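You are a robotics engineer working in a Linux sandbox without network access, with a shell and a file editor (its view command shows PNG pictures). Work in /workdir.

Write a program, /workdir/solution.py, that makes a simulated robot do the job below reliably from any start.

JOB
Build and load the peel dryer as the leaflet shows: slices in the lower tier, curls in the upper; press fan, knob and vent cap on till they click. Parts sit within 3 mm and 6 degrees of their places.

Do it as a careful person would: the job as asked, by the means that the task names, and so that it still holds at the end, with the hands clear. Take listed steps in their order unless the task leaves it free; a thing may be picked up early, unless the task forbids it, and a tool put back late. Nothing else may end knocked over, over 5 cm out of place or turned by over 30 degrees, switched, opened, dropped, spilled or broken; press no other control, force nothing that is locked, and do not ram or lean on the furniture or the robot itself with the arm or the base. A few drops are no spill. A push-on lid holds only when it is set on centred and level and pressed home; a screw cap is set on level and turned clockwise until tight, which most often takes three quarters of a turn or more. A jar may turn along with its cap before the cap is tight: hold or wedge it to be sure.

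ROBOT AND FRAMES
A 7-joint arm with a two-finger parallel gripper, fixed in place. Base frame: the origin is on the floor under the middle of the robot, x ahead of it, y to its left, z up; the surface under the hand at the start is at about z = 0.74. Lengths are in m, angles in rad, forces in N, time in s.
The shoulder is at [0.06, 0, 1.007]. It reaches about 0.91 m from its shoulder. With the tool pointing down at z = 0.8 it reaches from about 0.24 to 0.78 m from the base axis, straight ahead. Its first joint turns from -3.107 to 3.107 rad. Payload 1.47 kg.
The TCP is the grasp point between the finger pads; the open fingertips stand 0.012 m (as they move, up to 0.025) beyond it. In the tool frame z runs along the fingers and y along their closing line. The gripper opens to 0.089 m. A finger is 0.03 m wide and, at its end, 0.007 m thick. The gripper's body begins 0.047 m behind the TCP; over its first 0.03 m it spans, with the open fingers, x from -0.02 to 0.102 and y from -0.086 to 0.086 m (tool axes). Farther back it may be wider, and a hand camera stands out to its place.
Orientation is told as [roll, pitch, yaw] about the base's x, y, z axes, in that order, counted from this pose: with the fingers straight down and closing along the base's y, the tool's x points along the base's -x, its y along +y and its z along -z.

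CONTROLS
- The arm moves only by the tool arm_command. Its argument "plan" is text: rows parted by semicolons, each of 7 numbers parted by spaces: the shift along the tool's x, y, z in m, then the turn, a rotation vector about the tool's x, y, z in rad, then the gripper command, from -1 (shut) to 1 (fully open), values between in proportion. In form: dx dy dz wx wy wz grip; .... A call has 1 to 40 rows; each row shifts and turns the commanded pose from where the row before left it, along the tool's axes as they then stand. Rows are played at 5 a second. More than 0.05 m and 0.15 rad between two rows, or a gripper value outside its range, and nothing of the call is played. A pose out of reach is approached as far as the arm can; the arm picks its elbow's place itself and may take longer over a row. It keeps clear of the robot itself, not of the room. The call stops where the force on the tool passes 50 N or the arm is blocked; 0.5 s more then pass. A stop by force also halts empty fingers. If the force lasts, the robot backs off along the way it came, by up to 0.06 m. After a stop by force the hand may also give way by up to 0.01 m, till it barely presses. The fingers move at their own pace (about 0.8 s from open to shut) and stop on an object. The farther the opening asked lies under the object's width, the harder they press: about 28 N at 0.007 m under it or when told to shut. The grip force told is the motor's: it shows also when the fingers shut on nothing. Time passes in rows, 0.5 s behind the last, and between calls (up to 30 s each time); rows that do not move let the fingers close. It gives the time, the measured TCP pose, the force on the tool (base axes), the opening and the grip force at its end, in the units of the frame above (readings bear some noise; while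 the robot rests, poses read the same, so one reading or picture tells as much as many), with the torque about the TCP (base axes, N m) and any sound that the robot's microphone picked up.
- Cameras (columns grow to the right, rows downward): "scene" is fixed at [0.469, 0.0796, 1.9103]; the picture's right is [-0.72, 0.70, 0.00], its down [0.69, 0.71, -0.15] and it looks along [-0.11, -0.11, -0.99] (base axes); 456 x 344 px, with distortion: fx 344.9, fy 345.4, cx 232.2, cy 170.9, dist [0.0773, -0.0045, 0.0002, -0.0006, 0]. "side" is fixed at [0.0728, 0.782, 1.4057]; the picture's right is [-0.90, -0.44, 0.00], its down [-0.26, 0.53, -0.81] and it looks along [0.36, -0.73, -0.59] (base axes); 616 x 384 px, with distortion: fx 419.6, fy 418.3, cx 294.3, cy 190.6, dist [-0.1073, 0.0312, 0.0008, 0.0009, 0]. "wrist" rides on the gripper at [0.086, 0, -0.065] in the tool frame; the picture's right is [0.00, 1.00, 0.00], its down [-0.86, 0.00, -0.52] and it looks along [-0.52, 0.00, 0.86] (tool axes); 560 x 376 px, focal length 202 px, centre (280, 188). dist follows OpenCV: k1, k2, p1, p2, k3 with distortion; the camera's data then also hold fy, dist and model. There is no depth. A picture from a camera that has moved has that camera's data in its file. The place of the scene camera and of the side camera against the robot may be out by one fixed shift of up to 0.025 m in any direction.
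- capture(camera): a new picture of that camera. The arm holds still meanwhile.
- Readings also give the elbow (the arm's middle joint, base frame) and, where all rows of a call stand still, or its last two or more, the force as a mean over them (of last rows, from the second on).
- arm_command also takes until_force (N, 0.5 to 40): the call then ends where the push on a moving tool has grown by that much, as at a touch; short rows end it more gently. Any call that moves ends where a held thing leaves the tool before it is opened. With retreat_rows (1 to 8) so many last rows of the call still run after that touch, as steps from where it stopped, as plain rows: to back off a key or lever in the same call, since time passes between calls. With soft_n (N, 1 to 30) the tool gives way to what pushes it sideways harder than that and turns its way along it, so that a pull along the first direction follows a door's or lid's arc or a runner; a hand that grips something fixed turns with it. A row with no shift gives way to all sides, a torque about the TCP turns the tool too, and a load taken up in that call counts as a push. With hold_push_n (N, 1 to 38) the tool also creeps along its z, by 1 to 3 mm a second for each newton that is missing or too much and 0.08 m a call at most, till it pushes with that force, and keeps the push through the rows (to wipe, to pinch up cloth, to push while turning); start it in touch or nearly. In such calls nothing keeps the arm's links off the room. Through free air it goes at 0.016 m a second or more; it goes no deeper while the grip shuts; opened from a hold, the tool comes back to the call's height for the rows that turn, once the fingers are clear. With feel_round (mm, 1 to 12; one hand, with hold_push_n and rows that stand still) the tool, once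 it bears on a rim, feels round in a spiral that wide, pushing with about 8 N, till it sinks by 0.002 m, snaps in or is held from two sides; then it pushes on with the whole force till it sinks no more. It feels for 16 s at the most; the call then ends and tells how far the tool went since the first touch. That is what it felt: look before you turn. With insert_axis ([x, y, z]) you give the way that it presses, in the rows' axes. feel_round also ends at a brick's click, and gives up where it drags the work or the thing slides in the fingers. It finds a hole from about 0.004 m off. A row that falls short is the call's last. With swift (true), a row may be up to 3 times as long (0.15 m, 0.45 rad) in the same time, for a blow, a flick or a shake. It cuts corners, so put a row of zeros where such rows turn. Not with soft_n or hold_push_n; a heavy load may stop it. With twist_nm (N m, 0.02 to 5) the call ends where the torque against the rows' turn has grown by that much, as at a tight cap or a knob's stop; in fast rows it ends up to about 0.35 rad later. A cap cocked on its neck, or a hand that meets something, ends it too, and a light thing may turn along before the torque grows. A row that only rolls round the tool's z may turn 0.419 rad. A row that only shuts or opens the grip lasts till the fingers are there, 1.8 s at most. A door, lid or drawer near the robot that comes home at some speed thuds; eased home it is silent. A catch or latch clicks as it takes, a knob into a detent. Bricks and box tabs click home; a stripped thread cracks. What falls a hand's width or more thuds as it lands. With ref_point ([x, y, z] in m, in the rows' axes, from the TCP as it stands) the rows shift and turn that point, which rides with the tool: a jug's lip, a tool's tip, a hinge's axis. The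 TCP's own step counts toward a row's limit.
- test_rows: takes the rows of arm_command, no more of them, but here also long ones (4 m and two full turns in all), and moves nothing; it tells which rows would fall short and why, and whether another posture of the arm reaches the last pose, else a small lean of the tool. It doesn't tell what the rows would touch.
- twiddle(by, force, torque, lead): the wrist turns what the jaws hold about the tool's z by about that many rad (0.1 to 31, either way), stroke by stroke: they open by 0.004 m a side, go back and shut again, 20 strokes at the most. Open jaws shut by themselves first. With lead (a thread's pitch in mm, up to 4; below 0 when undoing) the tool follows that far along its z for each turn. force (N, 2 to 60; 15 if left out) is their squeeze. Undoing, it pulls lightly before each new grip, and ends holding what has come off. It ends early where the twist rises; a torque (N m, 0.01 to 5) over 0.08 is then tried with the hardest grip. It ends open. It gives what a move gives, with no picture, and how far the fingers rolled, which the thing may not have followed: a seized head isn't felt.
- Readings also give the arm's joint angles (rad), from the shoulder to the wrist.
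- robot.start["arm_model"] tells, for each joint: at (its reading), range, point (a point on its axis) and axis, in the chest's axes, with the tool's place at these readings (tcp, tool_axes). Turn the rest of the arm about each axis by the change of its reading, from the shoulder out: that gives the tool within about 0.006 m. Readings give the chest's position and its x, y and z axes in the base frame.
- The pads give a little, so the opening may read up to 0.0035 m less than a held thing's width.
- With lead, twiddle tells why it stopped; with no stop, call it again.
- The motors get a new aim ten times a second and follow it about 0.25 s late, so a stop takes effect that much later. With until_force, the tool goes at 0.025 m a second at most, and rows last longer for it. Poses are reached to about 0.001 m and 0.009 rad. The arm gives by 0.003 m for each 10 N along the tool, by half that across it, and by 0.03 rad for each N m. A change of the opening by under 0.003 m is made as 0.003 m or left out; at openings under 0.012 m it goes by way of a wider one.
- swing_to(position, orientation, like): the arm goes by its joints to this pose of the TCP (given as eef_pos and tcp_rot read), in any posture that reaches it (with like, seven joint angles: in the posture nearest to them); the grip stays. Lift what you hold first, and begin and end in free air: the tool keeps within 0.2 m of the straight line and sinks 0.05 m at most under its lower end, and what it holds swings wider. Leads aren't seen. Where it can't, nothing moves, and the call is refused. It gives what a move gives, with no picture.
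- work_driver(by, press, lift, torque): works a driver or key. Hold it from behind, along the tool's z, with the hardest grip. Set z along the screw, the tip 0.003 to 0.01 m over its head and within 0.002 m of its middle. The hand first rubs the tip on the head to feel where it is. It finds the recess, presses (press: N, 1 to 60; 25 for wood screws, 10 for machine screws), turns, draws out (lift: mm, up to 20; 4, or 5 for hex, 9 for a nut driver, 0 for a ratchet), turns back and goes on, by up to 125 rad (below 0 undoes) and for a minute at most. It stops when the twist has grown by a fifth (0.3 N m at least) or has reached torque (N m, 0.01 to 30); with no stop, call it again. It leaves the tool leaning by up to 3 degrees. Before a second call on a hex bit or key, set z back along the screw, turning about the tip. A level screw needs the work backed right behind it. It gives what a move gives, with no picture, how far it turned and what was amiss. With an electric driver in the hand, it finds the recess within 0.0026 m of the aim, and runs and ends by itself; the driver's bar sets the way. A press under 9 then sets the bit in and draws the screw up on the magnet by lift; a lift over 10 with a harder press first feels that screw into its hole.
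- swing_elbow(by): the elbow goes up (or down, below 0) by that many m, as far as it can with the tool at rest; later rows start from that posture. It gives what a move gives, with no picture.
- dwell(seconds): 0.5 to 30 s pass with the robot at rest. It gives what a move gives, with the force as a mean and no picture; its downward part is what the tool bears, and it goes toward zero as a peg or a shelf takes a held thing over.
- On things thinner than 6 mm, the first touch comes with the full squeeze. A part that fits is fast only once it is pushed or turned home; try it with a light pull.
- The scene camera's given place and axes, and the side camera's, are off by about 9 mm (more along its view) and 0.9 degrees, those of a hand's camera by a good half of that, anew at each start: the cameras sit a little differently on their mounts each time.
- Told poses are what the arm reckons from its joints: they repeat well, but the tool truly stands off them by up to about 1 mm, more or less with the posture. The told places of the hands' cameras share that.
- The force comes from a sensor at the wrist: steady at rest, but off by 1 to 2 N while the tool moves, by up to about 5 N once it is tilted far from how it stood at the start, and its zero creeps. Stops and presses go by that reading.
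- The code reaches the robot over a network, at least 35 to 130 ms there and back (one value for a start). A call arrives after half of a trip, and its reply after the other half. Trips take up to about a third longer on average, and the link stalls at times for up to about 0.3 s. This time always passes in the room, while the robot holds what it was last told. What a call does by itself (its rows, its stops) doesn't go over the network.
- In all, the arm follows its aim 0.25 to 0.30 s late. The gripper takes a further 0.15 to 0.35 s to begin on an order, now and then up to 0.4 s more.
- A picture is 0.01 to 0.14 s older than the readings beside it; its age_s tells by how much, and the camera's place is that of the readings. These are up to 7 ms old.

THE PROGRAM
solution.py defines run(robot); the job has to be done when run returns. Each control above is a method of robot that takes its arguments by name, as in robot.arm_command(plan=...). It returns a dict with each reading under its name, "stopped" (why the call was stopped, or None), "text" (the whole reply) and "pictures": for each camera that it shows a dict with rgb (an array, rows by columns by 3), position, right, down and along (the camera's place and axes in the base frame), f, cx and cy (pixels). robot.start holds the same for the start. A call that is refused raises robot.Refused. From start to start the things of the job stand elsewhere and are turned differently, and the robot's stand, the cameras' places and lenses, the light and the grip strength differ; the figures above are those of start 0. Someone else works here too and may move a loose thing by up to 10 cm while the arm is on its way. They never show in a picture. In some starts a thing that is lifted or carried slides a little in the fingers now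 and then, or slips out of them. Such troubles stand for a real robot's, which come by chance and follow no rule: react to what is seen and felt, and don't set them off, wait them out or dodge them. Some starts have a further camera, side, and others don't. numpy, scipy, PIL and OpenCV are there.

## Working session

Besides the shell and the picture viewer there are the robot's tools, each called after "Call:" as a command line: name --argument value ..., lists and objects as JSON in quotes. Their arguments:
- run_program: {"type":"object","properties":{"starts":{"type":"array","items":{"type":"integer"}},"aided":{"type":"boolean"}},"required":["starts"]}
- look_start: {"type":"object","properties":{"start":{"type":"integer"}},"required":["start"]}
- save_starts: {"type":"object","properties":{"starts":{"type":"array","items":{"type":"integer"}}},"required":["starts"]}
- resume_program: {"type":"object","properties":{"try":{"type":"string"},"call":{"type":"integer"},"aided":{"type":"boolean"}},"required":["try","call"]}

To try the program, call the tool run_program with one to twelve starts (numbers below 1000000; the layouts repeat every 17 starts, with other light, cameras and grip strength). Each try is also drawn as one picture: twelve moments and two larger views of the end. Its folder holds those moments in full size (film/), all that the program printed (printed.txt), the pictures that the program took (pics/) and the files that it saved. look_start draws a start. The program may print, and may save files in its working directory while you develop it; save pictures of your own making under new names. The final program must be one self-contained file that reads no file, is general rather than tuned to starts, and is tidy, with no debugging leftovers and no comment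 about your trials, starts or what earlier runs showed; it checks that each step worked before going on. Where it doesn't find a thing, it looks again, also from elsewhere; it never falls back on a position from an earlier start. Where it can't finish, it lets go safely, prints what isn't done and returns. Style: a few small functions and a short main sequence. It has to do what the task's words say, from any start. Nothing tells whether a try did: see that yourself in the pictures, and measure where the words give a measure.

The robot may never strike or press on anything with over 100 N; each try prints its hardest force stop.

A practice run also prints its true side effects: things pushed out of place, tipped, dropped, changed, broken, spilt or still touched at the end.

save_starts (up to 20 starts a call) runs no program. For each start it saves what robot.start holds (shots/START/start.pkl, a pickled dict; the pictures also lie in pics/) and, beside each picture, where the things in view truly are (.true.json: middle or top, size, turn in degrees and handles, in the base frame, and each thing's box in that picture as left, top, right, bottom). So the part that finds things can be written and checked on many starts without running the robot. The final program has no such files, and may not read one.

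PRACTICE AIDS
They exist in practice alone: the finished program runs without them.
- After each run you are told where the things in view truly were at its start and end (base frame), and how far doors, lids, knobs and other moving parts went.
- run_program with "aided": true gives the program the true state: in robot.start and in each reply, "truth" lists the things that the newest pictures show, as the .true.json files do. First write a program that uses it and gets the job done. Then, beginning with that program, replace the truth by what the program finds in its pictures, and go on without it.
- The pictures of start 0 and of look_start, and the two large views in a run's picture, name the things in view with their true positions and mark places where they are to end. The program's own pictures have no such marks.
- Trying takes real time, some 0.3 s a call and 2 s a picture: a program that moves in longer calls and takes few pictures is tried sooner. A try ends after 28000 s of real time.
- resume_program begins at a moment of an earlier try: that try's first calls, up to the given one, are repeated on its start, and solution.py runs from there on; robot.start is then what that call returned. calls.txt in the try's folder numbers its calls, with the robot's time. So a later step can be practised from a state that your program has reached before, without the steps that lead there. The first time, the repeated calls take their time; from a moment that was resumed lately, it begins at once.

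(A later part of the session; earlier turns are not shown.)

Call:
run_program --starts '[159,160,161,162,163,164,165,166,167,168,169,170]' --aided true

```text
start 159: the program ran to its end; ended at 1050 s after 603 calls; force stops 0; side effects: none; picture: runs/044_start159/film.png
truly, at the start (base frame, m): peel dryer base middle [0.485, -0.035, 0.776], turned -90.0 degrees; air filter middle [0.555, -0.427, 0.775], turned -89.0 degrees; fan guard middle [0.367, 0.151, 0.756], turned 80.0 degrees; drying tier middle [0.346, 0.331, 0.768], turned -87.0 degrees; mandarin slice middle [0.348, -0.185, 0.759], turned -89.0 degrees; mandarin slice middle [0.348, -0.265, 0.759], turned -89.0 degrees; mandarin slice middle [0.349, -0.345, 0.759], turned -89.0 degrees; mandarin slice middle [0.35, -0.425, 0.759], turned -89.0 degrees; drying tier middle [0.526, 0.171, 0.768], turned -87.0 degrees; peel curl middle [0.418, -0.175, 0.759], turned -58.0 degrees; peel curl middle [0.468, -0.281, 0.759], turned 159.0 degrees; peel curl middle [0.474, -0.35, 0.759], turned -104.0 degrees; peel curl middle [0.47, -0.455, 0.759], turned 115.0 degrees; dryer lid middle [0.511, 0.369, 0.759], turned 173.0 degrees; fan middle [0.665, -0.347, 0.75], turned -110.0 degrees; vent cap middle [0.546, -0.184, 0.758], turned 21.0 degrees
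truly, at the end (base frame, m): peel dryer base middle [0.485, -0.035, 0.776], turned -90.0 degrees; air filter middle [0.509, -0.105, 0.773], turned -90.0 degrees; fan guard middle [0.509, -0.026, 0.796], turned 90.0 degrees; drying tier middle [0.509, -0.028, 0.86], turned -180.0 degrees; mandarin slice middle [0.478, 0.003, 0.816], turned -165.0 degrees; mandarin slice middle [0.541, -0.058, 0.816], turned -89.0 degrees; mandarin slice middle [0.54, 0.004, 0.816], turned 1.0 degrees; mandarin slice middle [0.479, -0.058, 0.816], turned 15.0 degrees; drying tier middle [0.509, -0.027, 0.826], turned -90.0 degrees; peel curl middle [0.479, 0.003, 0.857], turned -28.0 degrees; peel curl middle [0.541, 0.004, 0.857], turned -126.0 degrees; peel curl middle [0.479, -0.059, 0.857], turned -14.0 degrees; peel curl middle [0.54, -0.058, 0.857], turned 115.0 degrees; dryer lid middle [0.509, -0.027, 0.885], turned 90.0 degrees; fan middle [0.509, -0.027, 0.775], turned -125.0 degrees; vent cap middle [0.509, -0.027, 0.897], turned 94.0 degrees
The dryer is built and loaded.
real 1271 cpu 124 pics 108

start 160: the program ran to its end; ended at 1203 s after 706 calls; force stops 0; side effects: none; picture: runs/044_start160/film.png
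truly, at the start (base frame, m): peel dryer base middle [0.428, 0.373, 0.776], turned -40.0 degrees; air filter middle [0.749, 0.122, 0.775], turned -42.0 degrees; fan guard middle [0.172, 0.368, 0.756], turned 130.0 degrees; drying tier middle [0.075, 0.567, 0.768], turned 159.0 degrees; mandarin slice middle [0.429, 0.136, 0.759], turned -42.0 degrees; mandarin slice middle [0.489, 0.082, 0.759], turned -42.0 degrees; mandarin slice middle [0.548, 0.028, 0.759], turned -42.0 degrees; mandarin slice middle [0.607, -0.026, 0.759], turned -42.0 degrees; drying tier middle [0.304, 0.517, 0.768], turned -46.0 degrees; peel curl middle [0.515, 0.24, 0.759], turned -77.0 degrees; peel curl middle [0.588, 0.095, 0.759], turned 7.0 degrees; peel curl middle [0.556, -0.076, 0.759], turned 66.0 degrees; peel curl middle [0.38, 0.098, 0.759], turned -54.0 degrees; dryer lid middle [0.217, 0.735, 0.757], turned 108.0 degrees; fan middle [0.571, 0.288, 0.758], turned -42.0 degrees; vent cap middle [0.709, 0.288, 0.75], turned 103.0 degrees
truly, at the end (base frame, m): peel dryer base middle [0.428, 0.373, 0.776], turned -40.0 degrees; air filter middle [0.497, 0.346, 0.773], turned -40.0 degrees; fan guard middle [0.436, 0.396, 0.796], turned 140.0 degrees; drying tier middle [0.438, 0.396, 0.86], turned 140.0 degrees; mandarin slice middle [0.394, 0.392, 0.816], turned -127.0 degrees; mandarin slice middle [0.481, 0.398, 0.816], turned -23.0 degrees; mandarin slice middle [0.435, 0.441, 0.816], turned -37.0 degrees; mandarin slice middle [0.442, 0.352, 0.816], turned 53.0 degrees; drying tier middle [0.438, 0.395, 0.826], turned -40.0 degrees; peel curl middle [0.395, 0.392, 0.857], turned -88.0 degrees; peel curl middle [0.482, 0.399, 0.857], turned -3.0 degrees; peel curl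 middle [0.442, 0.353, 0.857], turned 86.0 degrees; peel curl middle [0.435, 0.439, 0.857], turned 40.0 degrees; dryer lid middle [0.437, 0.396, 0.885], turned 50.0 degrees; fan middle [0.437, 0.396, 0.775], turned -68.0 degrees; vent cap middle [0.437, 0.396, 0.897], turned -73.0 degrees
Trying again: the fingers missed the slice.
Trying again: the fingers missed the slice.
Trying again: the fingers missed the curl.
The dryer is built and loaded.
real 1443 cpu 154 pics 125

start 161: the program ran to its end; ended at 1130 s after 660 calls; force stops 0; side effects: none; picture: runs/044_start161/film.png
truly, at the start (base frame, m): peel dryer base middle [0.531, 0.344, 0.776], turned -36.0 degrees; air filter middle [0.883, 0.132, 0.775], turned -45.0 degrees; fan guard middle [0.278, 0.452, 0.756], turned -35.0 degrees; drying tier middle [0.168, 0.581, 0.768], turned -44.0 degrees; mandarin slice middle [0.565, 0.161, 0.759], turned -45.0 degrees; mandarin slice middle [0.622, 0.104, 0.759], turned -45.0 degrees; mandarin slice middle [0.678, 0.047, 0.759], turned -45.0 degrees; mandarin slice middle [0.735, -0.009, 0.759], turned -45.0 degrees; drying tier middle [0.45, 0.523, 0.768], turned -45.0 degrees; peel curl middle [0.64, 0.235, 0.759], turned -45.0 degrees; peel curl middle [0.672, 0.157, 0.759], turned -54.0 degrees; peel curl middle [0.642, -0.014, 0.759], turned 37.0 degrees; peel curl middle [0.733, 0.188, 0.759], turned -81.0 degrees; dryer lid middle [0.312, 0.668, 0.759], turned 127.0 degrees; fan middle [0.703, 0.288, 0.758], turned 168.0 degrees; vent cap middle [0.796, 0.25, 0.758], turned -4.0 degrees
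truly, at the end (base frame, m): peel dryer base middle [0.531, 0.344, 0.776], turned -36.0 degrees; air filter middle [0.601, 0.322, 0.773], turned -36.0 degrees; fan guard middle [0.539, 0.369, 0.796], turned -36.0 degrees; drying tier middle [0.538, 0.369, 0.86], turned -36.0 degrees; mandarin slice middle [0.582, 0.375, 0.816], turned -50.0 degrees; mandarin slice middle [0.532, 0.411, 0.816], turned 104.0 degrees; mandarin slice middle [0.494, 0.363, 0.816], turned -22.0 degrees; mandarin slice middle [0.546, 0.325, 0.816], turned 54.0 degrees; drying tier middle [0.538, 0.369, 0.826], turned -36.0 degrees; peel curl middle [0.495, 0.361, 0.857], turned -51.0 degrees; peel curl middle [0.582, 0.374, 0.857], turned -62.0 degrees; peel curl middle [0.544, 0.326, 0.857], turned 137.0 degrees; peel curl middle [0.531, 0.411, 0.857], turned 2.0 degrees; dryer lid middle [0.537, 0.369, 0.885], turned 144.0 degrees; fan middle [0.538, 0.368, 0.775], turned 148.0 degrees; vent cap middle [0.537, 0.369, 0.897], turned 35.0 degrees
Trying again: the fingers missed the slice.
The dryer is built and loaded.
real 1416 cpu 144 pics 119

start 162: the program ran to its end; ended at 1457 s after 842 calls; force stops 0; side effects: none; picture: runs/044_start162/film.png
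truly, at the start (base frame, m): peel dryer base middle [0.525, 0.06, 0.776], turned -90.0 degrees; air filter middle [0.569, -0.325, 0.775], turned -89.0 degrees; fan guard middle [0.374, 0.257, 0.756], turned -90.0 degrees; drying tier middle [0.349, 0.478, 0.768], turned -45.0 degrees; mandarin slice middle [0.362, -0.082, 0.759], turned -89.0 degrees; mandarin slice middle [0.363, -0.162, 0.759], turned -89.0 degrees; mandarin slice middle [0.364, -0.242, 0.759], turned -89.0 degrees; mandarin slice middle [0.364, -0.322, 0.759], turned -89.0 degrees; drying tier middle [0.522, 0.248, 0.768], turned -90.0 degrees; peel curl middle [0.286, -0.083, 0.757], turned -97.0 degrees; peel curl middle [0.467, -0.121, 0.759], turned 3.0 degrees; peel curl middle [0.475, -0.182, 0.759], turned -144.0 degrees; peel curl middle [0.297, -0.183, 0.759], turned -5.0 degrees; dryer lid middle [0.576, 0.453, 0.759], turned 136.0 degrees; fan middle [0.596, -0.104, 0.758], turned 2.0 degrees; vent cap middle [0.59, -0.173, 0.758], turned 4.0 degrees
truly, at the end (base frame, m): peel dryer base middle [0.525, 0.06, 0.776], turned -90.0 degrees; air filter middle [0.548, -0.011, 0.773], turned -90.0 degrees; fan guard middle [0.549, 0.068, 0.796], turned -90.0 degrees; drying tier middle [0.549, 0.068, 0.86], turned -90.0 degrees; mandarin slice middle [0.518, 0.036, 0.816], turned -90.0 degrees; mandarin slice middle [0.581, 0.099, 0.816], turned -44.0 degrees; mandarin slice middle [0.58, 0.036, 0.816], turned -90.0 degrees; mandarin slice middle [0.519, 0.098, 0.816], turned -87.0 degrees; drying tier middle [0.549, 0.067, 0.826], turned -90.0 degrees; peel curl middle [0.579, 0.037, 0.857], turned -107.0 degrees; peel curl middle [0.518, 0.037, 0.857], turned 107.0 degrees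; peel curl middle [0.519, 0.099, 0.857], turned -172.0 degrees; peel curl middle [0.579, 0.099, 0.857], turned -4.0 degrees; dryer lid middle [0.548, 0.068, 0.885], turned 90.0 degrees; fan middle [0.549, 0.068, 0.775], turned 60.0 degrees; vent cap middle [0.548, 0.068, 0.897], turned 15.0 degrees
Trying again: the part slipped out of the fingers.
Trying again: the tier does not go in.
Trying again: the part slipped out of the fingers.
The dryer is built and loaded.
real 1773 cpu 169 pics 155

start 163: the program ran to its end; ended at 1072 s after 622 calls; force stops 0; side effects: none; picture: runs/044_start163/film.png
truly, at the start (base frame, m): peel dryer base middle [0.487, -0.045, 0.776], turned -89.0 degrees; air filter middle [0.568, -0.431, 0.775], turned -90.0 degrees; fan guard middle [0.33, 0.136, 0.756], turned 85.0 degrees; drying tier middle [0.367, 0.357, 0.768], turned 107.0 degrees; mandarin slice middle [0.363, -0.186, 0.759], turned -90.0 degrees; mandarin slice middle [0.363, -0.266, 0.759], turned -90.0 degrees; mandarin slice middle [0.363, -0.346, 0.759], turned -90.0 degrees; mandarin slice middle [0.363, -0.426, 0.759], turned -90.0 degrees; drying tier middle [0.538, 0.151, 0.768], turned -90.0 degrees; peel curl middle [0.438, -0.424, 0.759], turned 9.0 degrees; peel curl middle [0.487, -0.24, 0.759], turned 33.0 degrees; peel curl middle [0.468, -0.345, 0.759], turned 50.0 degrees; peel curl middle [0.283, -0.252, 0.756], turned -51.0 degrees; dryer lid middle [0.549, 0.328, 0.759], turned 5.0 degrees; fan middle [0.731, -0.344, 0.75], turned 178.0 degrees; vent cap middle [0.587, -0.247, 0.758], turned -93.0 degrees
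truly, at the end (base frame, m): peel dryer base middle [0.487, -0.045, 0.776], turned -89.0 degrees; air filter middle [0.512, -0.115, 0.773], turned -89.0 degrees; fan guard middle [0.511, -0.037, 0.796], turned -179.0 degrees; drying tier middle [0.512, -0.037, 0.86], turned 91.0 degrees; mandarin slice middle [0.543, -0.067, 0.816], turned -103.0 degrees; mandarin slice middle [0.48, -0.006, 0.816], turned -75.0 degrees; mandarin slice middle [0.542, -0.006, 0.816], turned 1.0 degrees; mandarin slice middle [0.481, -0.069, 0.816], turned -13.0 degrees; drying tier middle [0.511, -0.037, 0.826], turned -89.0 degrees; peel curl middle [0.543, -0.006, 0.857], turned 101.0 degrees; peel curl middle [0.544, -0.067, 0.857], turned 19.0 degrees; peel curl middle [0.479, -0.006, 0.857], turned 51.0 degrees; peel curl middle [0.481, -0.07, 0.857], turned 36.0 degrees; dryer lid middle [0.511, -0.037, 0.885], turned 1.0 degrees; fan middle [0.511, -0.037, 0.775], turned -15.0 degrees; vent cap middle [0.511, -0.037, 0.897], turned -62.0 degrees
The dryer is built and loaded.
real 1320 cpu 132 pics 111

start 164: the program ran to its end; ended at 1429 s after 797 calls; force stops 0; side effects: none; picture: runs/044_start164/film.png
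truly, at the start (base frame, m): peel dryer base middle [0.428, -0.028, 0.776], turned -88.0 degrees; air filter middle [0.518, -0.431, 0.775], turned -90.0 degrees; fan guard middle [0.32, 0.172, 0.756], turned -88.0 degrees; drying tier middle [0.315, 0.342, 0.768], turned -88.0 degrees; mandarin slice middle [0.313, -0.186, 0.759], turned -90.0 degrees; mandarin slice middle [0.313, -0.266, 0.759], turned -90.0 degrees; mandarin slice middle [0.313, -0.346, 0.759], turned -90.0 degrees; mandarin slice middle [0.313, -0.426, 0.759], turned -90.0 degrees; drying tier middle [0.49, 0.177, 0.768], turned -88.0 degrees; peel curl middle [0.423, -0.154, 0.759], turned -139.0 degrees; peel curl middle [0.234, -0.246, 0.757], turned 21.0 degrees; peel curl middle [0.418, -0.345, 0.759], turned 50.0 degrees; peel curl middle [0.443, -0.423, 0.759], turned -158.0 degrees; dryer lid middle [0.517, 0.373, 0.759], turned 150.0 degrees; fan middle [0.533, -0.197, 0.758], turned -9.0 degrees; vent cap middle [0.682, -0.294, 0.75], turned 178.0 degrees
truly, at the end (base frame, m): peel dryer base middle [0.426, -0.028, 0.776], turned -88.0 degrees; air filter middle [0.453, -0.097, 0.774], turned -88.0 degrees; fan guard middle [0.449, -0.019, 0.796], turned 3.0 degrees; drying tier middle [0.451, -0.019, 0.86], turned -177.0 degrees; mandarin slice middle [0.484, -0.049, 0.816], turned 47.0 degrees; mandarin slice middle [0.419, 0.011, 0.816], turned -164.0 degrees; mandarin slice middle [0.421, -0.051, 0.816], turned -42.0 degrees; mandarin slice middle [0.479, 0.014, 0.816], turned -79.0 degrees; drying tier middle [0.45, -0.019, 0.826], turned -177.0 degrees; peel curl middle [0.418, 0.011, 0.857], turned -91.0 degrees; peel curl middle [0.483, -0.048, 0.857], turned -22.0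 degrees; peel curl middle [0.479, 0.013, 0.857], turned 138.0 degrees; peel curl middle [0.42, -0.051, 0.857], turned -95.0 degrees; dryer lid middle [0.449, -0.019, 0.885], turned 93.0 degrees; fan middle [0.45, -0.018, 0.775], turned -22.0 degrees; vent cap middle [0.449, -0.019, 0.897], turned -147.0 degrees
Trying again: the part slipped out of the fingers.
Trying again: the fingers missed the slice.
Trying again: the fingers missed the slice.
Trying again: the fingers missed the slice.
Trying again: the part slipped out of the fingers.
Trying again: the fingers missed the slice.
Trying again: the fingers missed the slice.
Trying again: the part slipped out of the fingers.
The dryer is built and loaded.
real 1607 cpu 182 pics 149

start 165: the program ran to its end; ended at 1012 s after 613 calls; force stops 0; side effects: none; picture: runs/044_start165/film.png
truly, at the start (base frame, m): peel dryer base middle [0.466, -0.092, 0.776], turned -89.0 degrees; air filter middle [0.568, -0.481, 0.775], turned -90.0 degrees; fan guard middle [0.364, 0.085, 0.756], turned -87.0 degrees; drying tier middle [0.341, 0.259, 0.768], turned 27.0 degrees; mandarin slice middle [0.363, -0.236, 0.759], turned -90.0 degrees; mandarin slice middle [0.363, -0.316, 0.759], turned -90.0 degrees; mandarin slice middle [0.363, -0.396, 0.759], turned -90.0 degrees; mandarin slice middle [0.363, -0.476, 0.759], turned -90.0 degrees; drying tier middle [0.533, 0.094, 0.768], turned -87.0 degrees; peel curl middle [0.284, -0.475, 0.757], turned 14.0 degrees; peel curl middle [0.293, -0.346, 0.759], turned 39.0 degrees; peel curl middle [0.468, -0.395, 0.759], turned 50.0 degrees; peel curl middle [0.455, -0.472, 0.759], turned -3.0 degrees; dryer lid middle [0.537, 0.285, 0.759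], turned 171.0 degrees; fan middle [0.542, -0.239, 0.758], turned -107.0 degrees; vent cap middle [0.694, -0.358, 0.75], turned 172.0 degrees
truly, at the end (base frame, m): peel dryer base middle [0.466, -0.092, 0.776], turned -89.0 degrees; air filter middle [0.491, -0.162, 0.773], turned -89.0 degrees; fan guard middle [0.489, -0.083, 0.796], turned -179.0 degrees; drying tier middle [0.49, -0.084, 0.86], turned 1.0 degrees; mandarin slice middle [0.521, -0.114, 0.816], turned -89.0 degrees; mandarin slice middle [0.458, -0.053, 0.816], turned -78.0 degrees; mandarin slice middle [0.521, -0.053, 0.816], turned 1.0 degrees; mandarin slice middle [0.46, -0.115, 0.816], turned 15.0 degrees; drying tier middle [0.49, -0.084, 0.826], turned -89.0 degrees; peel curl middle [0.459, -0.116, 0.857], turned 93.0 degrees; peel curl middle [0.458, -0.053, 0.857], turned 55.0 degrees; peel curl middle [0.52, -0.114, 0.857], turned 47.0 degrees; peel curl middle [0.521, -0.052, 0.857], turned 88.0 degrees; dryer lid middle [0.489, -0.083, 0.885], turned -179.0 degrees; fan middle [0.49, -0.083, 0.775], turned -121.0 degrees; vent cap middle [0.489, -0.083, 0.897], turned -156.0 degrees
The dryer is built and loaded.
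real 1249 cpu 125 pics 109

start 166: the program ran to its end; ended at 1456 s after 864 calls; force stops 0; side effects: dryer slice0 broken; picture: runs/044_start166/film.png
truly, at the start (base frame, m): peel dryer base middle [0.474, 0.353, 0.776], turned -45.0 degrees; air filter middle [0.812, 0.132, 0.775], turned -45.0 degrees; fan guard middle [0.257, 0.4, 0.756], turned -41.0 degrees; drying tier middle [0.129, 0.513, 0.768], turned -41.0 degrees; mandarin slice middle [0.494, 0.161, 0.759], turned -45.0 degrees; mandarin slice middle [0.551, 0.104, 0.759], turned -45.0 degrees; mandarin slice middle [0.607, 0.047, 0.759], turned -45.0 degrees; mandarin slice middle [0.664, -0.009, 0.759], turned -45.0 degrees; drying tier middle [0.369, 0.528, 0.768], turned -41.0 degrees; peel curl middle [0.561, 0.206, 0.759], turned -117.0 degrees; peel curl middle [0.625, 0.178, 0.759], turned 25.0 degrees; peel curl middle [0.491, 0.047, 0.756], turned -103.0 degrees; peel curl middle [0.75, 0.052, 0.759], turned 76.0 degrees; dryer lid middle [0.227, 0.683, 0.759], turned 74.0 degrees; fan middle [0.643, 0.306, 0.758], turned -45.0 degrees; vent cap middle [0.69, 0.212, 0.758], turned 14.0 degrees
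truly, at the end (base frame, m): peel dryer base middle [0.474, 0.353, 0.776], turned -45.0 degrees; air filter middle [0.541, 0.321, 0.773], turned -45.0 degrees; fan guard middle [0.485, 0.376, 0.796], turned -45.0 degrees; drying tier middle [0.486, 0.376, 0.86], turned -45.0 degrees; mandarin slice middle [0.257, 0.403, 0.752], turned -153.0 degrees; mandarin slice middle [0.444, 0.376, 0.816], turned -104.0 degrees; mandarin slice middle [0.529, 0.377, 0.816], turned -45.0 degrees; mandarin slice middle [0.486, 0.42, 0.816], turned 45.0 degrees; drying tier middle [0.486, 0.376, 0.826], turned -45.0 degrees; peel curl middle [0.528, 0.375, 0.857], turned -132.0 degrees; peel curl middle [0.442, 0.376, 0.857], turned 11.0 degrees; peel curl middle [0.486, 0.332, 0.857], turned -119.0 degrees; peel curl middle [0.486, 0.419, 0.857], turned 166.0 degrees; dryer lid middle [0.484, 0.376, 0.885], turned 45.0 degrees; fan middle [0.485, 0.376, 0.775], turned -90.0 degrees; vent cap middle [0.484, 0.376, 0.897], turned 45.0 degrees
Trying again: the fingers missed the slice.
Trying again: the fingers missed the slice.
Trying again: the fingers missed the slice.
Trying again: the fingers missed the slice.
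Trying again: the slice did not lift.
Trying again: the slice did not lift.
Trying again: the fingers missed the slice.
Trying again: the fingers missed the slice.
Trying again: the fingers missed the slice.
Trying again: the slice did not lift.
Trying again: the fingers missed the slice.
SKIP the slice could not be fitted
Trying again: the fingers missed the curl.
The dryer is built and loaded.
real 1654 cpu 200 pics 161

start 167: the program ran to its end; ended at 1184 s after 673 calls; force stops 0; side effects: none; picture: runs/044_start167/film.png
truly, at the start (base frame, m): peel dryer base middle [0.394, 0.419, 0.776], turned -49.0 degrees; air filter middle [0.742, 0.203, 0.775], turned -45.0 degrees; fan guard middle [0.189, 0.473, 0.756], turned -45.0 degrees; drying tier middle [0.052, 0.64, 0.768], turned 84.0 degrees; mandarin slice middle [0.424, 0.231, 0.759], turned -45.0 degrees; mandarin slice middle [0.48, 0.175, 0.759], turned -45.0 degrees; mandarin slice middle [0.537, 0.118, 0.759], turned -45.0 degrees; mandarin slice middle [0.593, 0.062, 0.759], turned -45.0 degrees; drying tier middle [0.309, 0.593, 0.768], turned -45.0 degrees; peel curl middle [0.478, 0.302, 0.759], turned -160.0 degrees; peel curl middle [0.533, 0.225, 0.759], turned 48.0 degrees; peel curl middle [0.584, 0.188, 0.759], turned 155.0 degrees; peel curl middle [0.557, -0.019, 0.755], turned -56.0 degrees; dryer lid middle [0.2, 0.782, 0.757], turned -128.0 degrees; fan middle [0.697, 0.245, 0.758], turned -131.0 degrees; vent cap middle [0.607, 0.262, 0.758], turned -77.0 degrees
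truly, at the end (base frame, m): peel dryer base middle [0.394, 0.419, 0.776], turned -49.0 degrees; air filter middle [0.458, 0.383, 0.773], turned -48.0 degrees; fan guard middle [0.406, 0.441, 0.796], turned -49.0 degrees; drying tier middle [0.407, 0.441, 0.86], turned 41.0 degrees; mandarin slice middle [0.404, 0.397, 0.816], turned 101.0 degrees; mandarin slice middle [0.41, 0.485, 0.816], turned -3.0 degrees; mandarin slice middle [0.45, 0.439, 0.816], turned -63.0 degrees; mandarin slice middle [0.364, 0.444, 0.816], turned -48.0 degrees; drying tier middle [0.407, 0.441, 0.826], turned -49.0 degrees; peel curl middle [0.405, 0.396, 0.857], turned -57.0 degrees; peel curl middle [0.409, 0.484, 0.857], turned 119.0 degrees; peel curl middle [0.45, 0.438, 0.857], turned 135.0 degrees; peel curl middle [0.363, 0.443, 0.857], turned -68.0 degrees; dryer lid middle [0.406, 0.441, 0.885], turned 41.0 degrees; fan middle [0.406, 0.441, 0.775], turned -59.0 degrees; vent cap middle [0.406, 0.441, 0.897], turned -65.0 degrees
Trying again: the fingers missed the slice.
The dryer is built and loaded.
real 1370 cpu 145 pics 119

start 168: the program ran to its end; ended at 1155 s after 659 calls; force stops 0; side effects: none; picture: runs/044_start168/film.png
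truly, at the start (base frame, m): peel dryer base middle [0.513, -0.091, 0.776], turned -91.0 degrees; air filter middle [0.56, -0.491, 0.775], turned -91.0 degrees; fan guard middle [0.343, 0.108, 0.756], turned -121.0 degrees; drying tier middle [0.396, 0.339, 0.768], turned -153.0 degrees; mandarin slice middle [0.359, -0.243, 0.759], turned -91.0 degrees; mandarin slice middle [0.358, -0.323, 0.759], turned -91.0 degrees; mandarin slice middle [0.357, -0.403, 0.759], turned -91.0 degrees; mandarin slice middle [0.355, -0.483, 0.759], turned -91.0 degrees; drying tier middle [0.543, 0.116, 0.768], turned -90.0 degrees; peel curl middle [0.494, -0.295, 0.759], turned 36.0 degrees; peel curl middle [0.291, -0.424, 0.759], turned -115.0 degrees; peel curl middle [0.284, -0.327, 0.757], turned 89.0 degrees; peel curl middle [0.293, -0.226, 0.759], turned 174.0 degrees; dryer lid middle [0.602, 0.293, 0.759], turned -19.0 degrees; fan middle [0.567, -0.248, 0.758], turned -91.0 degrees; vent cap middle [0.719, -0.391, 0.75], turned -121.0 degrees
truly, at the end (base frame, m): peel dryer base middle [0.512, -0.091, 0.776], turned -91.0 degrees; air filter middle [0.534, -0.161, 0.773], turned -91.0 degrees; fan guard middle [0.536, -0.083, 0.796], turned 89.0 degrees; drying tier middle [0.537, -0.084, 0.86], turned 179.0 degrees; mandarin slice middle [0.567, -0.116, 0.816], turned -92.0 degrees; mandarin slice middle [0.506, -0.052, 0.816], turned -66.0 degrees; mandarin slice middle [0.568, -0.053, 0.816], turned -33.0 degrees; mandarin slice middle [0.506, -0.113, 0.816], turned 12.0 degrees; drying tier middle [0.537, -0.084, 0.826], turned -91.0 degrees; peel curl middle [0.568, -0.115, 0.857], turned 20.0 degrees; peel curl middle [0.506, -0.114, 0.857], turned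 -11.0 degrees; peel curl middle [0.505, -0.051, 0.857], turned -124.0 degrees; peel curl middle [0.569, -0.052, 0.857], turned -141.0 degrees; dryer lid middle [0.536, -0.083, 0.885], turned -91.0 degrees; fan middle [0.536, -0.083, 0.775], turned -106.0 degrees; vent cap middle [0.536, -0.083, 0.897], turned -107.0 degrees
Trying again: the slice did not lift.
The dryer is built and loaded.
real 1378 cpu 137 pics 118

start 169: the program ran to its end; ended at 1068 s after 616 calls; force stops 0; side effects: none; picture: runs/044_start169/film.png
truly, at the start (base frame, m): peel dryer base middle [0.474, -0.081, 0.776], turned -95.0 degrees; air filter middle [0.568, -0.481, 0.775], turned -90.0 degrees; fan guard middle [0.347, 0.135, 0.756], turned 92.0 degrees; drying tier middle [0.379, 0.296, 0.768], turned -96.0 degrees; mandarin slice middle [0.363, -0.236, 0.759], turned -90.0 degrees; mandarin slice middle [0.363, -0.316, 0.759], turned -90.0 degrees; mandarin slice middle [0.363, -0.396, 0.759], turned -90.0 degrees; mandarin slice middle [0.363, -0.476, 0.759], turned -90.0 degrees; drying tier middle [0.538, 0.101, 0.768], turned -90.0 degrees; peel curl middle [0.441, -0.384, 0.759], turned 180.0 degrees; peel curl middle [0.501, -0.302, 0.759], turned -134.0 degrees; peel curl middle [0.287, -0.204, 0.756], turned 133.0 degrees; peel curl middle [0.452, -0.492, 0.759], turned 75.0 degrees; dryer lid middle [0.596, 0.301, 0.758], turned -170.0 degrees; fan middle [0.591, -0.31, 0.758], turned -76.0 degrees; vent cap middle [0.735, -0.45, 0.75], turned 175.0 degrees
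truly, at the end (base frame, m): peel dryer base middle [0.474, -0.081, 0.776], turned -95.0 degrees; air filter middle [0.491, -0.153, 0.773], turned -95.0 degrees; fan guard middle [0.499, -0.076, 0.796], turned -5.0 degrees; drying tier middle [0.5, -0.076, 0.86], turned 175.0 degrees; mandarin slice middle [0.527, -0.11, 0.816], turned -95.0 degrees; mandarin slice middle [0.471, -0.042, 0.816], turned -84.0 degrees; mandarin slice middle [0.532, -0.048, 0.816], turned -5.0 degrees; mandarin slice middle [0.465, -0.105, 0.816], turned 9.0 degrees; drying tier middle [0.499, -0.076, 0.826], turned -95.0 degrees; peel curl middle [0.472, -0.043, 0.857], turned 175.0 degrees; peel curl middle [0.528, -0.11, 0.857], turned -153.0 degrees; peel curl middle [0.534, -0.047, 0.857], turned 170.0 degrees; peel curl middle [0.466, -0.105, 0.857], turned 160.0 degrees; dryer lid middle [0.499, -0.075, 0.885], turned 175.0 degrees; fan middle [0.499, -0.076, 0.775], turned -96.0 degrees; vent cap middle [0.499, -0.075, 0.897], turned 35.0 degrees
The dryer is built and loaded.
real 1288 cpu 128 pics 109

start 170: the program ran to its end; ended at 1046 s after 607 calls; force stops 0; side effects: none; picture: runs/044_start170/film.png
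truly, at the start (base frame, m): peel dryer base middle [0.44, -0.029, 0.776], turned -88.0 degrees; air filter middle [0.568, -0.431, 0.775], turned -90.0 degrees; fan guard middle [0.351, 0.175, 0.756], turned -94.0 degrees; drying tier middle [0.362, 0.344, 0.768], turned -94.0 degrees; mandarin slice middle [0.363, -0.186, 0.759], turned -90.0 degrees; mandarin slice middle [0.363, -0.266, 0.759], turned -90.0 degrees; mandarin slice middle [0.363, -0.346, 0.759], turned -90.0 degrees; mandarin slice middle [0.363, -0.426, 0.759], turned -90.0 degrees; drying tier middle [0.521, 0.164, 0.768], turned -94.0 degrees; peel curl middle [0.426, -0.196, 0.759], turned -1.0 degrees; peel curl middle [0.296, -0.288, 0.759], turned 116.0 degrees; peel curl middle [0.497, -0.335, 0.759], turned -44.0 degrees; peel curl middle [0.432, -0.415, 0.759], turned -52.0 degrees; dryer lid middle [0.53, 0.377, 0.759], turned 8.0 degrees; fan middle [0.676, -0.332, 0.75], turned 19.0 degrees; vent cap middle [0.736, -0.41, 0.75], turned 69.0 degrees
truly, at the end (base frame, m): peel dryer base middle [0.44, -0.029, 0.776], turned -88.0 degrees; air filter middle [0.466, -0.099, 0.773], turned -88.0 degrees; fan guard middle [0.463, -0.021, 0.796], turned -178.0 degrees; drying tier middle [0.463, -0.02, 0.86], turned -179.0 degrees; mandarin slice middle [0.495, -0.051, 0.816], turned -102.0 degrees; mandarin slice middle [0.493, 0.011, 0.816], turned -29.0 degrees; mandarin slice middle [0.431, 0.01, 0.816], turned -75.0 degrees; mandarin slice middle [0.432, -0.051, 0.816], turned -30.0 degrees; drying tier middle [0.463, -0.021, 0.826], turned -89.0 degrees; peel curl middle [0.495, -0.05, 0.857], turned -14.0 degrees; peel curl middle [0.432, 0.01, 0.857], turned 117.0 degrees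; peel curl middle [0.493, 0.011, 0.857], turned 32.0 degrees; peel curl middle [0.432, -0.051, 0.857], turned 39.0 degrees; dryer lid middle [0.464, -0.02, 0.885], turned 1.0 degrees; fan middle [0.464, -0.02, 0.775], turned 7.0 degrees; vent cap middle [0.464, -0.02, 0.897], turned 101.0 degrees
The dryer is built and loaded.
real 1296 cpu 125 pics 108
```

```bash
cd /workdir; grep ^END runs/044_*/log.txt | sed 's/runs.044_start//;s/.log.txt:END//' ; cat ev.py; python ev.py 44 | cut -c1-260
```

```text
159 filter 0.7; fan 0.0; guard 1.0; tier 0.0 1.0; slice 1.0/1.0 1.0/1.0 0.0/0.0 1.0/1.0; curl 1.4/1.0 1.0/1.4 1.4/1.0 0.0/1.0; lid 0.0; cap 0.0
160 filter 0.6; fan 0.6; guard 1.4; tier 1.7 0.9; slice 0.8/0.9 2.3/1.1 1.7/2.5 1.2/0.7; curl 1.5/0.7 1.7/0.9 0.9/0.7 1.9/1.1; lid 0.6; cap 0.6
161 filter 1.3; fan 0.6; guard 1.0; tier 1.1 1.1; slice 0.1/1.1 0.5/1.6 2.2/1.1 0.5/1.3; curl 0.4/1.2 1.0/2.0 1.9/0.9 0.9/1.3; lid 1.9; cap 1.9
162 filter 1.0; fan 0.0; guard 0.0; tier 1.0 0.0; slice 1.0/0.0 1.0/1.4 1.0/0.0 1.4/1.0; curl 1.0/1.0 0.0/0.0 1.0/1.0 1.0/1.0; lid 1.0; cap 1.0
163 filter 0.4; fan 0.4; guard 0.4; tier 0.4 1.2; slice 0.6/0.6 0.7/0.8 1.2/0.8 1.1/0.6; curl 1.9/0.8 1.6/0.6 0.3/1.6 2.0/1.6; lid 0.4; cap 0.4
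164 filter 1.4; fan 1.2; guard 0.7; tier 0.3 1.3; slice 2.2/1.9 1.4/1.1 1.2/0.9 1.3/1.3; curl 0.4/0.9 1.6/0.9 0.6/1.9 0.3/1.1; lid 0.7; cap 0.7
165 filter 0.4; fan 0.6; guard 1.0; tier 0.4 0.4; slice 0.4/0.7 0.3/0.7 1.2/0.8 0.6/0.7; curl 1.0/0.7 0.3/0.7 1.4/1.6 0.7/0.7; lid 1.0; cap 1.0
166 filter 1.0; fan 0.5; guard 0.5; tier 0.8 0.8; slice 197.2/187.1 2.6/1.8 1.4/1.3 0.9/0.2; curl 1.3/2.1 0.6/0.2 0.7/0.2 0.8/0.8; lid 1.4; cap 1.4
167 filter 1.7; fan 0.9; guard 0.9; tier 0.3 0.3; slice 0.2/0.3 0.5/0.3 1.4/1.3 0.9/0.7; curl 1.6/1.7 1.1/1.3 0.7/0.7 0.9/1.1; lid 0.9; cap 0.9
168 filter 1.3; fan 0.4; guard 0.4; tier 1.0 1.0; slice 1.1/0.6 0.3/0.7 0.3/0.8 1.7/1.5; curl 1.4/0.8 1.4/0.7 1.1/2.1 1.6/1.6; lid 0.4; cap 0.4
169 filter 0.9; fan 1.0; guard 1.0; tier 1.0 1.6; slice 1.3/0.5 0.7/0.5 1.1/0.6 1.7/0.9; curl 2.1/0.6 1.8/0.5 1.8/0.9 2.0/0.9; lid 0.4; cap 0.4
170 filter 0.5; fan 0.3; guard 1.1; tier 1.1 0.7; slice 1.2/0.1 1.1/0.1 0.7/1.1 2.2/2.3; curl 0.8/0.1 0.4/1.1 1.1/1.1 2.2/1.5; lid 0.3; cap 0.3
import glob,re,sys
for d in sorted(glob.glob('runs/0[0-9][0-9]_*')):
    if int(d[5:8]) not in map(int,sys.argv[1:]): continue
    try: L=open(d+'/log.txt').read().split('\n')
    except: continue
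    step=None; out=[]; cur=None
    for l in L:
        if l.startswith('STEP'): step=l[5:]
        if l.startswith('  take'): cur=[step[:2]]; out.append(cur); ph='t'; where=''
        if l.startswith('  seat_part'): ph='s'
        if cur is None: continue
        m=re.match(r'\s+grip plan (\[.*?\]) part (\[.*?\])',l)
        if m: g,p=eval(m[1]),eval(m[2]); where=f'@{p[0]:.0f},{p[1]:.0f},a{(g[5]+p[5])%180:.0f}'
        if 'left the tool' in l: cur.append('!'+ph)
        m=re.match(r'\s+grip ([\d.-]+) -> ([\d.]+) ([\d.]+)',l)
        if m and step in('slice','curl') and float(m[1])<(48.5 if step=='slice' else 38.5) and float(m[1])>20: cur.append(f'{m[1]}>{m[2]}/{m[3]}')
        m=re.search(r'open ([\d.]+) ([\d.]+) true',l)
        if m and step in('slice','curl') and not any(c[0]=='h' for c in cur[1:]): cur.append(f'h{m[1]}/{m[2]}')
        if '!!' in l and 'watch' in l or 'slipped' in l: cur.append('LOST')
        if '!! take' in l: cur.append('MISS')
        if l.startswith('  seat_part') or '!! take' in l: cur[0]+=where
    print(d[5:]); [print('    ',' '.join(c)) for c in out if c[0][:2]=='sl' or any(x[0] in '!LM' for x in c)]
044_start159
     sl@347,-185,a30 47.0>48.3/2.7 h48.3/2.2
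     sl@348,-264,a135 47.0>48.3/3.3 h48.3/2.9
     sl@349,-344,a135 47.0>48.3/3.2 h48.3/2.2
     sl@350,-425,a120 47.0>48.3/2.8 h48.3/2.2
044_start160
     sl@430,136,a15 !t 47.0>55.9/1.2 MISS
     sl@489,82,a165 47.0>48.1/3.4 h48.1/2.9
     sl@430,135,a90 46.5>48.1/2.8 h47.7/4.4
     sl@548,28,a0 47.0>48.8/0.0 MISS
     sl@607,-26,a0 47.0>48.1/2.7 h48.1/2.9
     sl@548,26,a90 46.5>47.7/4.2 h47.7/3.6
     cu@555,-77,a165 !t 37.5>47.4/0.0 MISS
044_start161
     sl@564,162,a15 47.0>47.5/4.1 h47.5/3.9
     sl@621,105,a45 !t 47.0>56.6/0.1 MISS
     sl@678,49,a165 47.0>47.5/4.1 h47.5/3.8
     sl@620,106,a135 46.5>47.9/5.8 h47.9/4.6
     sl@734,-8,a0 47.0>47.9/3.9 h47.9/3.8
     cu@732,189,a15 !t 37.5>39.1/1.6 h38.4/2.3
044_start162
     gu@374,258,a0 !s LOST
     sl@362,-82,a45 47.0>48.4/3.0 h48.4/2.3
     sl@363,-162,a0 47.0>48.4/2.8 h48.4/2.9
     sl@364,-242,a135 47.0>48.4/2.8 h48.4/2.6
     sl@365,-322,a135 47.0>48.4/3.1 h48.4/2.9
     li@576,453,a46 !s LOST
044_start163
     sl@363,-186,a150 47.0>47.5/3.5 h47.5/3.7
     sl@363,-266,a120 47.0>47.5/2.7 h47.5/2.6
     sl@363,-346,a135 47.0>47.9/2.8 h47.9/3.0
     sl@363,-426,a150 47.0>47.9/2.5 h47.9/2.6
044_start164
     ti@490,176,a2 !s LOST
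     sl@313,-186,a90 !t 47.0>47.2/0.1 MISS
     sl@312,-267,a120 !t 47.0>56.9/0.1 MISS
     sl@314,-186,a0 !t 46.5>48.0/5.0 h48.0/3.6
     sl@312,-267,a30 46.5>47.6/3.2 h47.6/2.8
     sl@312,-346,a120 !t 47.0>56.9/0.9 MISS
     sl@312,-427,a120 47.0>47.6/2.1 !s 43.9>43.7/0.1 LOST
     sl@312,-347,a28 46.5>44.9/21.7 MISS
     sl@314,-427,a30 46.5>47.6/3.4 h47.6/3.1
     sl@314,-347,a88 !t 46.0>47.6/0.0 MISS
     sl@313,-346,a178 45.5>46.0/3.0 h46.0/2.6
     li@518,372,a60 !s LOST
044_start165
     sl@363,-236,a135 47.0>48.5/2.9 h48.5/2.2
     sl@363,-316,a120 47.0>47.9/1.8 h47.9/2.1
     sl@363,-396,a135 47.0>48.5/4.0 h48.5/3.0
     sl@363,-476,a120 47.0>47.9/2.7 h47.9/2.2
044_start166
     sl@494,161,a14 47.0>44.1/15.8 MISS 48.1>48.1/0.2
     sl@551,104,a165 47.0>52.5/0.0 MISS
     sl@494,160,a104 !t 46.5>55.2/0.8 MISS
     sl@551,103,a60 46.5>48.1/3.1 h48.1/2.4
     sl@494,160,a14 46.0>46.4/1.1 MISS
     sl@608,48,a0 47.0>48.3/3.4 h48.3/3.2
     sl@496,160,a104 45.5>46.0/2.0 MISS
     sl@314,464,a60 47.0>47.3/1.6 MISS
     sl@370,529,a60 47.0>47.3/1.2 MISS
     sl@664,-9,a0 47.0>48.3/3.2 h48.3/2.8
     sl@371,528,a150 !t 46.5>47.3/0.8 MISS
     sl@370,528,a60 46.0>43.7/17.4 MISS 47.7>48.1/0.1
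     sl@372,528,a150 45.5>46.8/9.9 !t MISS
     sl@258,403,a60 47.0>47.7/1.2 MISS
     cu@494,50,a12 !t 37.5>45.1/0.9 MISS
044_start167
     sl@424,231,a30 !t 47.0>54.4/1.7 MISS
     sl@480,175,a45 47.0>48.5/2.8 h48.5/2.7
     sl@423,232,a120 46.5>47.6/4.2 h47.6/3.4
     sl@537,118,a15 47.0>47.6/2.8 h47.6/2.5
     sl@593,61,a0 47.0>47.9/3.0 h47.9/3.3
044_start168
     sl@359,-243,a135 47.0>48.3/2.4 h48.3/2.5
     sl@358,-323,a120 47.0>48.1/2.0 MISS
     sl@465,-390,a135 47.0>48.3/3.1 h48.3/3.0
     sl@357,-403,a165 47.0>48.1/2.7 h48.1/2.3
     sl@355,-483,a120 47.0>47.5/2.5 h47.5/2.4
044_start169
     sl@363,-236,a135 47.0>48.4/2.6 h48.4/2.5
     sl@363,-316,a120 47.0>48.0/2.4 h48.0/1.5
     sl@363,-396,a135 47.0>48.4/3.2 h48.4/3.1
     sl@363,-476,a120 47.0>48.0/2.8 h48.0/2.7
044_start170
     sl@362,-186,a150 47.0>47.6/3.8 h47.6/3.7
     sl@362,-265,a165 47.0>47.6/3.8 h47.6/3.9
     sl@362,-345,a120 47.0>47.6/4.6 h47.6/4.5
     sl@362,-425,a165 47.0>47.6/4.0 h47.6/4.4
     cu@295,-287,a135 !t 37.5>38.4/2.7 h38.8/2.9
```

```bash
cd /workdir && cat step.sh; sh step.sh 044_start166 slice 1 170 | grep -v -E "pic |loose|track|grip plan" | head -120
```

```text
# usage: step.sh run step [n-th] [width]
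awk -v s="STEP $2" -v n=${3:-1} '/^STEP/{on=0} $0==s{c++; if(c==n)on=1} on' /workdir/runs/$1/log.txt | grep -v "    loose" | sed 's/stopped in row [0-9]*: the force on the tool changed by as much as was asked; the commanded pose now lies on the row.s line, as far along as the tool got/TOUCH/; s/heard None stopped//; s/{.until_force.: \([0-9.]*\)}/\1N/; s/, /,/g' | cut -c1-${4:-150}
STEP slice
  take call 261
      grip 59 -> 59.2 0.1
      move (2.5,) 5N True left [0.1,-0.3,-0.4] F [0.2,-0.2,-0.2]
      grip 47.0 -> 44.1 15.8
   !! take the fingers missed the slice
  recover call 271
  let_go call 271
      grip 48.1 -> 48.1 0.2
  take call 281
      grip 59 -> 59.2 0.1
      move (2.5,) 5N True left [-0.3,-0.0,-0.5] F [0.6,0.0,0.2]
      grip 47.0 -> 52.5 0.0
   !! take the fingers missed the slice
  recover call 291
  let_go call 291
      grip 56.5 -> 56.7 0.0
  take call 300
      grip 59 -> 60.1 0.1
      move (2.5,) 5N True left [0.2,-0.2,-0.3] F [0.5,-0.1,0.0]
       stopped in row 3: the held thing left the tool; the commanded pose is now the measured one [0.5,0.0,0.0] [-0.01,0.09,0.04]
      grip 46.5 -> 55.2 0.8
   !! take the fingers missed the slice
  recover call 310
  let_go call 310
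      grip 59.2 -> 59.6 0.1
  take call 319
      grip 59 -> 59.6 0.0
      move (2.5,) 5N True left [0.1,-0.1,-0.2] F [0.2,-0.2,0.1]
      grip 46.5 -> 48.1 3.1
  seat_part call 330
      drift [0.5,-0.2,0.6] [-0.18,0.0,0.2,0.0,-0.06,-0.0,0.04]
    held [0.0,0.0,-0.0] [0.2,-0.4,-0.0] 0.7 open 48.1 2.4 true [-1.3,0.2,0.7]
      move (5,) 4N True left [-0.8,-0.2,0.4] F [0.1,0.4,0.2]
    held [0.0,0.0,-0.0] [0.4,0.7,0.0] 0.77 open 48.1 2.4 true [-1.3,0.4,1.1]
      move (2,) 3N True left [-0.1,0.6,0.8] F [0.3,0.2,-0.1]
      move (0.6,) 3N True left [-0.3,0.6,0.2] F [0.2,0.2,-0.1]
    lower 0 True [0.7,0.1,7.7,0.3,-0.1,-0.1]
  let_go call 339
      grip 53.5 -> 53.6 0.2
    food slice [54,55] [-30.1,-29.9] off truth [-0.1,-0.0] 0.88
  take call 348
      grip 59 -> 58.4 0.1
      move (2.5,) 5N True left [0.1,0.0,-0.5] F [0.5,0.0,0.2]
      grip 46.0 -> 46.4 1.1
   !! take the fingers missed the slice
  recover call 358
  let_go call 358
      grip 50.4 -> 50.0 0.0
    food slice [58,59] [-29.9,-30.0] off truth [-0.1,-0.0] 0.84
  take call 368
      grip 59 -> 58.8 0.1
      move (2.5,) 5N True left [0.2,0.3,-0.4] F [0.6,0.3,0.1]
      grip 47.0 -> 48.3 3.4
  seat_part call 379
      drift [-0.3,0.4,-0.8] [-0.09,0.0,0.11,-0.01,-0.05,0.01,0.03]
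    held [0.0,0.0,0.0] [0.0,-0.1,-0.0] 0.82 open 48.3 3.2 true [0.2,1.0,-0.6]
      move (5,) 4N True left [0.4,-0.2,-0.3] F [0.4,0.2,0.3]
    held [0.0,0.0,0.0] [0.0,0.3,-0.0] 0.83 open 48.3 3.0 true [-0.5,-0.2,-0.1]
      move (2,) 3N True left [0.9,-0.6,-0.3] F [0.6,0.2,-0.2]
      move (0.6,) 3N True left [0.4,-0.2,-0.3] F [0.6,0.0,0.0]
    lower 0 True [-0.4,0.1,8.3,-0.0,-0.0,-0.0]
  let_go call 388
      grip 53.5 -> 53.1 0.0
    food slice [64,65] [30.6,31.0] off truth [-0.0,-0.5] 0.93
    food slice [64,65] [-29.8,-30.0] off truth [-0.1,0.0] 0.86
  take call 397
      grip 59 -> 59.2 0.0
      move (2.5,) 5N True left [-0.3,0.3,-0.3] F [0.6,0.3,0.4]
      grip 45.5 -> 46.0 2.0
   !! take the slice did not lift
  recover call 408
    rest [309.3,454.2,785.8,0.0,-0.0,-111.1] part tilt 0
      drift [-0.9,0.5,-0.1] [-0.3,0.02,0.31,-0.01,-0.21,0.02,0.14]
       TOUCH [0.3,-0.4,0.8] [0.0,0.09,0.03]
      move (0.6,) 2.5N False left [0.3,0.6,-9.8] F [0.3,-0.4,0.8]
  let_go call 411
      grip 53.5 -> 53.6 0.0
    hunt [312.7,464.3,756.8] [('slice',[313.6,465.4,746.0,-0.0,0.0,0.0],0.91)] TRUE [([314.0,465.0,752.0],0)]
    food slice [71,72] [30.7,31.0] off truth [-0.0,-0.3] 0.93
    food slice [71,72] [-29.9,-30.0] off truth [-0.1,-0.0] 0.88
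  take call 429
      grip 59 -> 58.4 0.0
      move (2.5,) 5N True left [0.3,0.3,0.1] F [0.6,0.2,0.5]
      grip 47.0 -> 47.3 1.6
   !! take the slice did not lift
  recover call 440
    rest [363.9,519.3,786.6,0.0,0.0,-116.8] part tilt 0
       TOUCH [0.8,0.2,0.7] [-0.02,0.13,0.03]
      move (0.6,) 2.5N False left [0.0,0.1,-8.9] F [0.8,0.2,0.7]
  let_go call 443
      grip 53.5 -> 53.6 0.1
    hunt [369.0,528.6,755.9] [('slice',[369.5,529.9,745.9,-0.0,0.0,0.0],0.9)] TRUE [([369.0,529.0,752.0],0)]
    food slice [78,79] [30.7,31.0] off truth [-0.0,-0.3] 0.93
    food slice [78,79] [-29.9,-29.9] off truth [-0.2,-0.0] 0.88
  take call 461
      grip 59 -> 58.8 0.1
      move (2.5,) 5N True left [0.1,0.2,-0.2] F [0.3,0.4,0.1]
      grip 47.0 -> 47.3 1.2
   !! take the fingers missed the slice
  recover call 471
  let_go call 471
      grip 51.3 -> 51.2 0.1
    food slice [82,83] [30.5,31.0] off truth [0.2,-0.4] 0.93
    food slice [82,83] [-29.9,-30.0] off truth [0.1,0.0] 0.88
  take call 480
      grip 59 -> 59.2 0.0
      move (2.5,) 5N True left [-0.4,-0.0,-0.1] F [0.4,0.2,0.5]
      grip 47.0 -> 48.3 3.2
  seat_part call 491
      drift [0.1,-0.4,-3.2] [-0.35,0.03,0.42,-0.02,-0.19,0.03,0.13]
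    held [0.0,0.0,0.0] [0.1,-0.2,-0.0] 0.75 open 48.3 2.8 true [0.6,0.1,-0.3]
      move (5,) 4N True left [0.1,0.6,0.4] F [0.5,0.1,0.4]
    held [-0.0,0.0,0.0] [0.1,-0.1,-0.0] 0.8 open 48.3 3.5 true [0.1,0.0,0.0]
      move (2,) 3N True left [0.5,0.7,0.2] F [0.6,0.0,0.6]
      move (0.6,) 3N True left [0.4,0.5,0.1] F [0.7,-0.1,0.4]
    lower 0 True [-0.6,0.3,7.9,-0.2,0.2,-0.2]
  let_go call 501
      grip 53.5 -> 53.1 0.1
    food slice [88,89] [30.7,31.0] off truth [0.0,-0.4] 0.94
```

```bash
cd /workdir && sh step.sh 044_start162 tier 1 170 | grep -v -E "pic |loose|grip plan" | head -90; echo; sh step.sh 044_start162 tier 2 170 | grep -c "does not go"
```

```text
STEP tier
  take call 241
      grip 32 -> 32.0 0.1
      move (2.5,) 5N True left [0.0,0.2,-0.3] F [-0.4,-0.3,0.3]
      grip 8.0 -> 16.0 21.1
  seat_part call 252
      drift [0.7,-0.3,-0.8] [0.11,-0.0,-0.11,-0.0,0.0,0.0,-0.0]
    held [0.1,-0.1,-0.0] [-0.2,0.3,0.1] 0.71 open 16.0 20.8 true [0.5,0.6,-0.4]
    track base [0.0,0.1,-0.0,-0.0,-0.0,0.4] 0.73
      move (5,) 4N True left [0.3,0.4,0.2] F [-0.4,-0.2,-0.4]
    held [0.0,-0.0,-0.0] [0.0,0.0,0.0] 0.68 open 16.0 20.4 true [0.4,-0.1,0.1]
    track base [-0.1,-0.0,-0.1,-0.0,-0.0,-0.2] 0.76
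      move (1,) 12N True left [0.4,0.6,0.7] F [-0.5,-0.2,-0.8]
      move (1,) 12N True left [0.3,0.3,0.8] F [-0.2,0.0,-0.4]
      move (1,) 12N True left [-0.2,0.1,0.6] F [2.3,1.0,-0.4]
      move (1,) 12N True left [-0.0,0.5,0.7] F [1.2,0.8,-0.6]
      move (1,) 12N True left [0.6,-0.0,-0.2] F [-0.3,-1.1,-0.8]
    held [0.2,1.0,-0.0] [-0.7,-0.5,0.1] 0.65 open 16.0 20.5 true [1.0,0.2,0.4]
       TOUCH [-0.4,-0.2,0.4] [0.0,-0.11,-0.01]
      move (0.6,) 3N False left [0.1,-0.6,-4.1] F [-0.4,-0.2,0.4]
    held [-0.0,-0.7,-0.1] [0.5,0.5,-0.0] 0.71 open 16.0 20.1 true [0.2,-0.2,-0.1]
    lower 0 True [0.1,0.3,0.1,-0.2,0.2,-0.1]
  let_go call 269
      grip 25 -> 25.4 0.1

1
```

```bash
cd /workdir && sh step.sh 044_start168 slice 1 170 | grep -v -E "pic |loose|grip plan|food" | sed -n 15,36p; grep -c "    track lid" runs/044_*/log.txt | sed 's/runs.044_start//;s/.log.txt//' | tr '\n' ' '; grep -h -c "grip 34 " runs/044_*/log.txt | tr '\n' ' '
```

```text
    lower 0 True [0.2,-0.4,7.8,0.1,0.1,0.2]
  let_go call 272
      grip 53.5 -> 53.2 0.1
    track tier [0.1,-0.2,-0.1,0.0,-0.1,0.0] 0.83
  take call 281
      grip 59 -> 59.1 0.1
      move (2.5,) 5N True left [0.1,0.3,-0.3] F [-0.4,0.3,-0.3]
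      grip 47.0 -> 48.1 2.0
   !! take the slice did not lift
  recover call 292
    rest [474.8,-396.5,785.7,-0.0,0.0,146.0] part tilt 0
      drift [-0.3,0.4,0.3] [-0.06,0.0,0.06,-0.0,-0.05,0.0,0.04]
       TOUCH [-0.6,0.3,0.2] [-0.01,-0.07,-0.01]
      move (0.6,) 2.5N False left [-0.1,0.4,-11.4] F [-0.6,0.3,0.2]
  let_go call 295
      grip 53.5 -> 53.7 0.0
    hunt [465.6,-390.4,758.5] [('slice',[465.4,-390.3,746.9,0.0,0.0,0.0],0.9)] TRUE [([466.0,-390.0,752.0],0),([357.0,-403.0,759.0],0)]
    track tier [-0.0,0.3,0.0,0.0,0.0,-0.0] 0.84
  take call 313
      grip 59 -> 58.9 0.0
      move (2.5,) 5N True left [-0.1,-0.4,-0.3] F [-0.3,0.3,-0.6]
      grip 47.0 -> 48.3 3.1
159:3 160:4 161:3 162:3 163:3 164:3 165:3 166:3 167:4 168:3 169:3 170:3 2 3 2 3 2 2 2 2 3 2 2 2 
```

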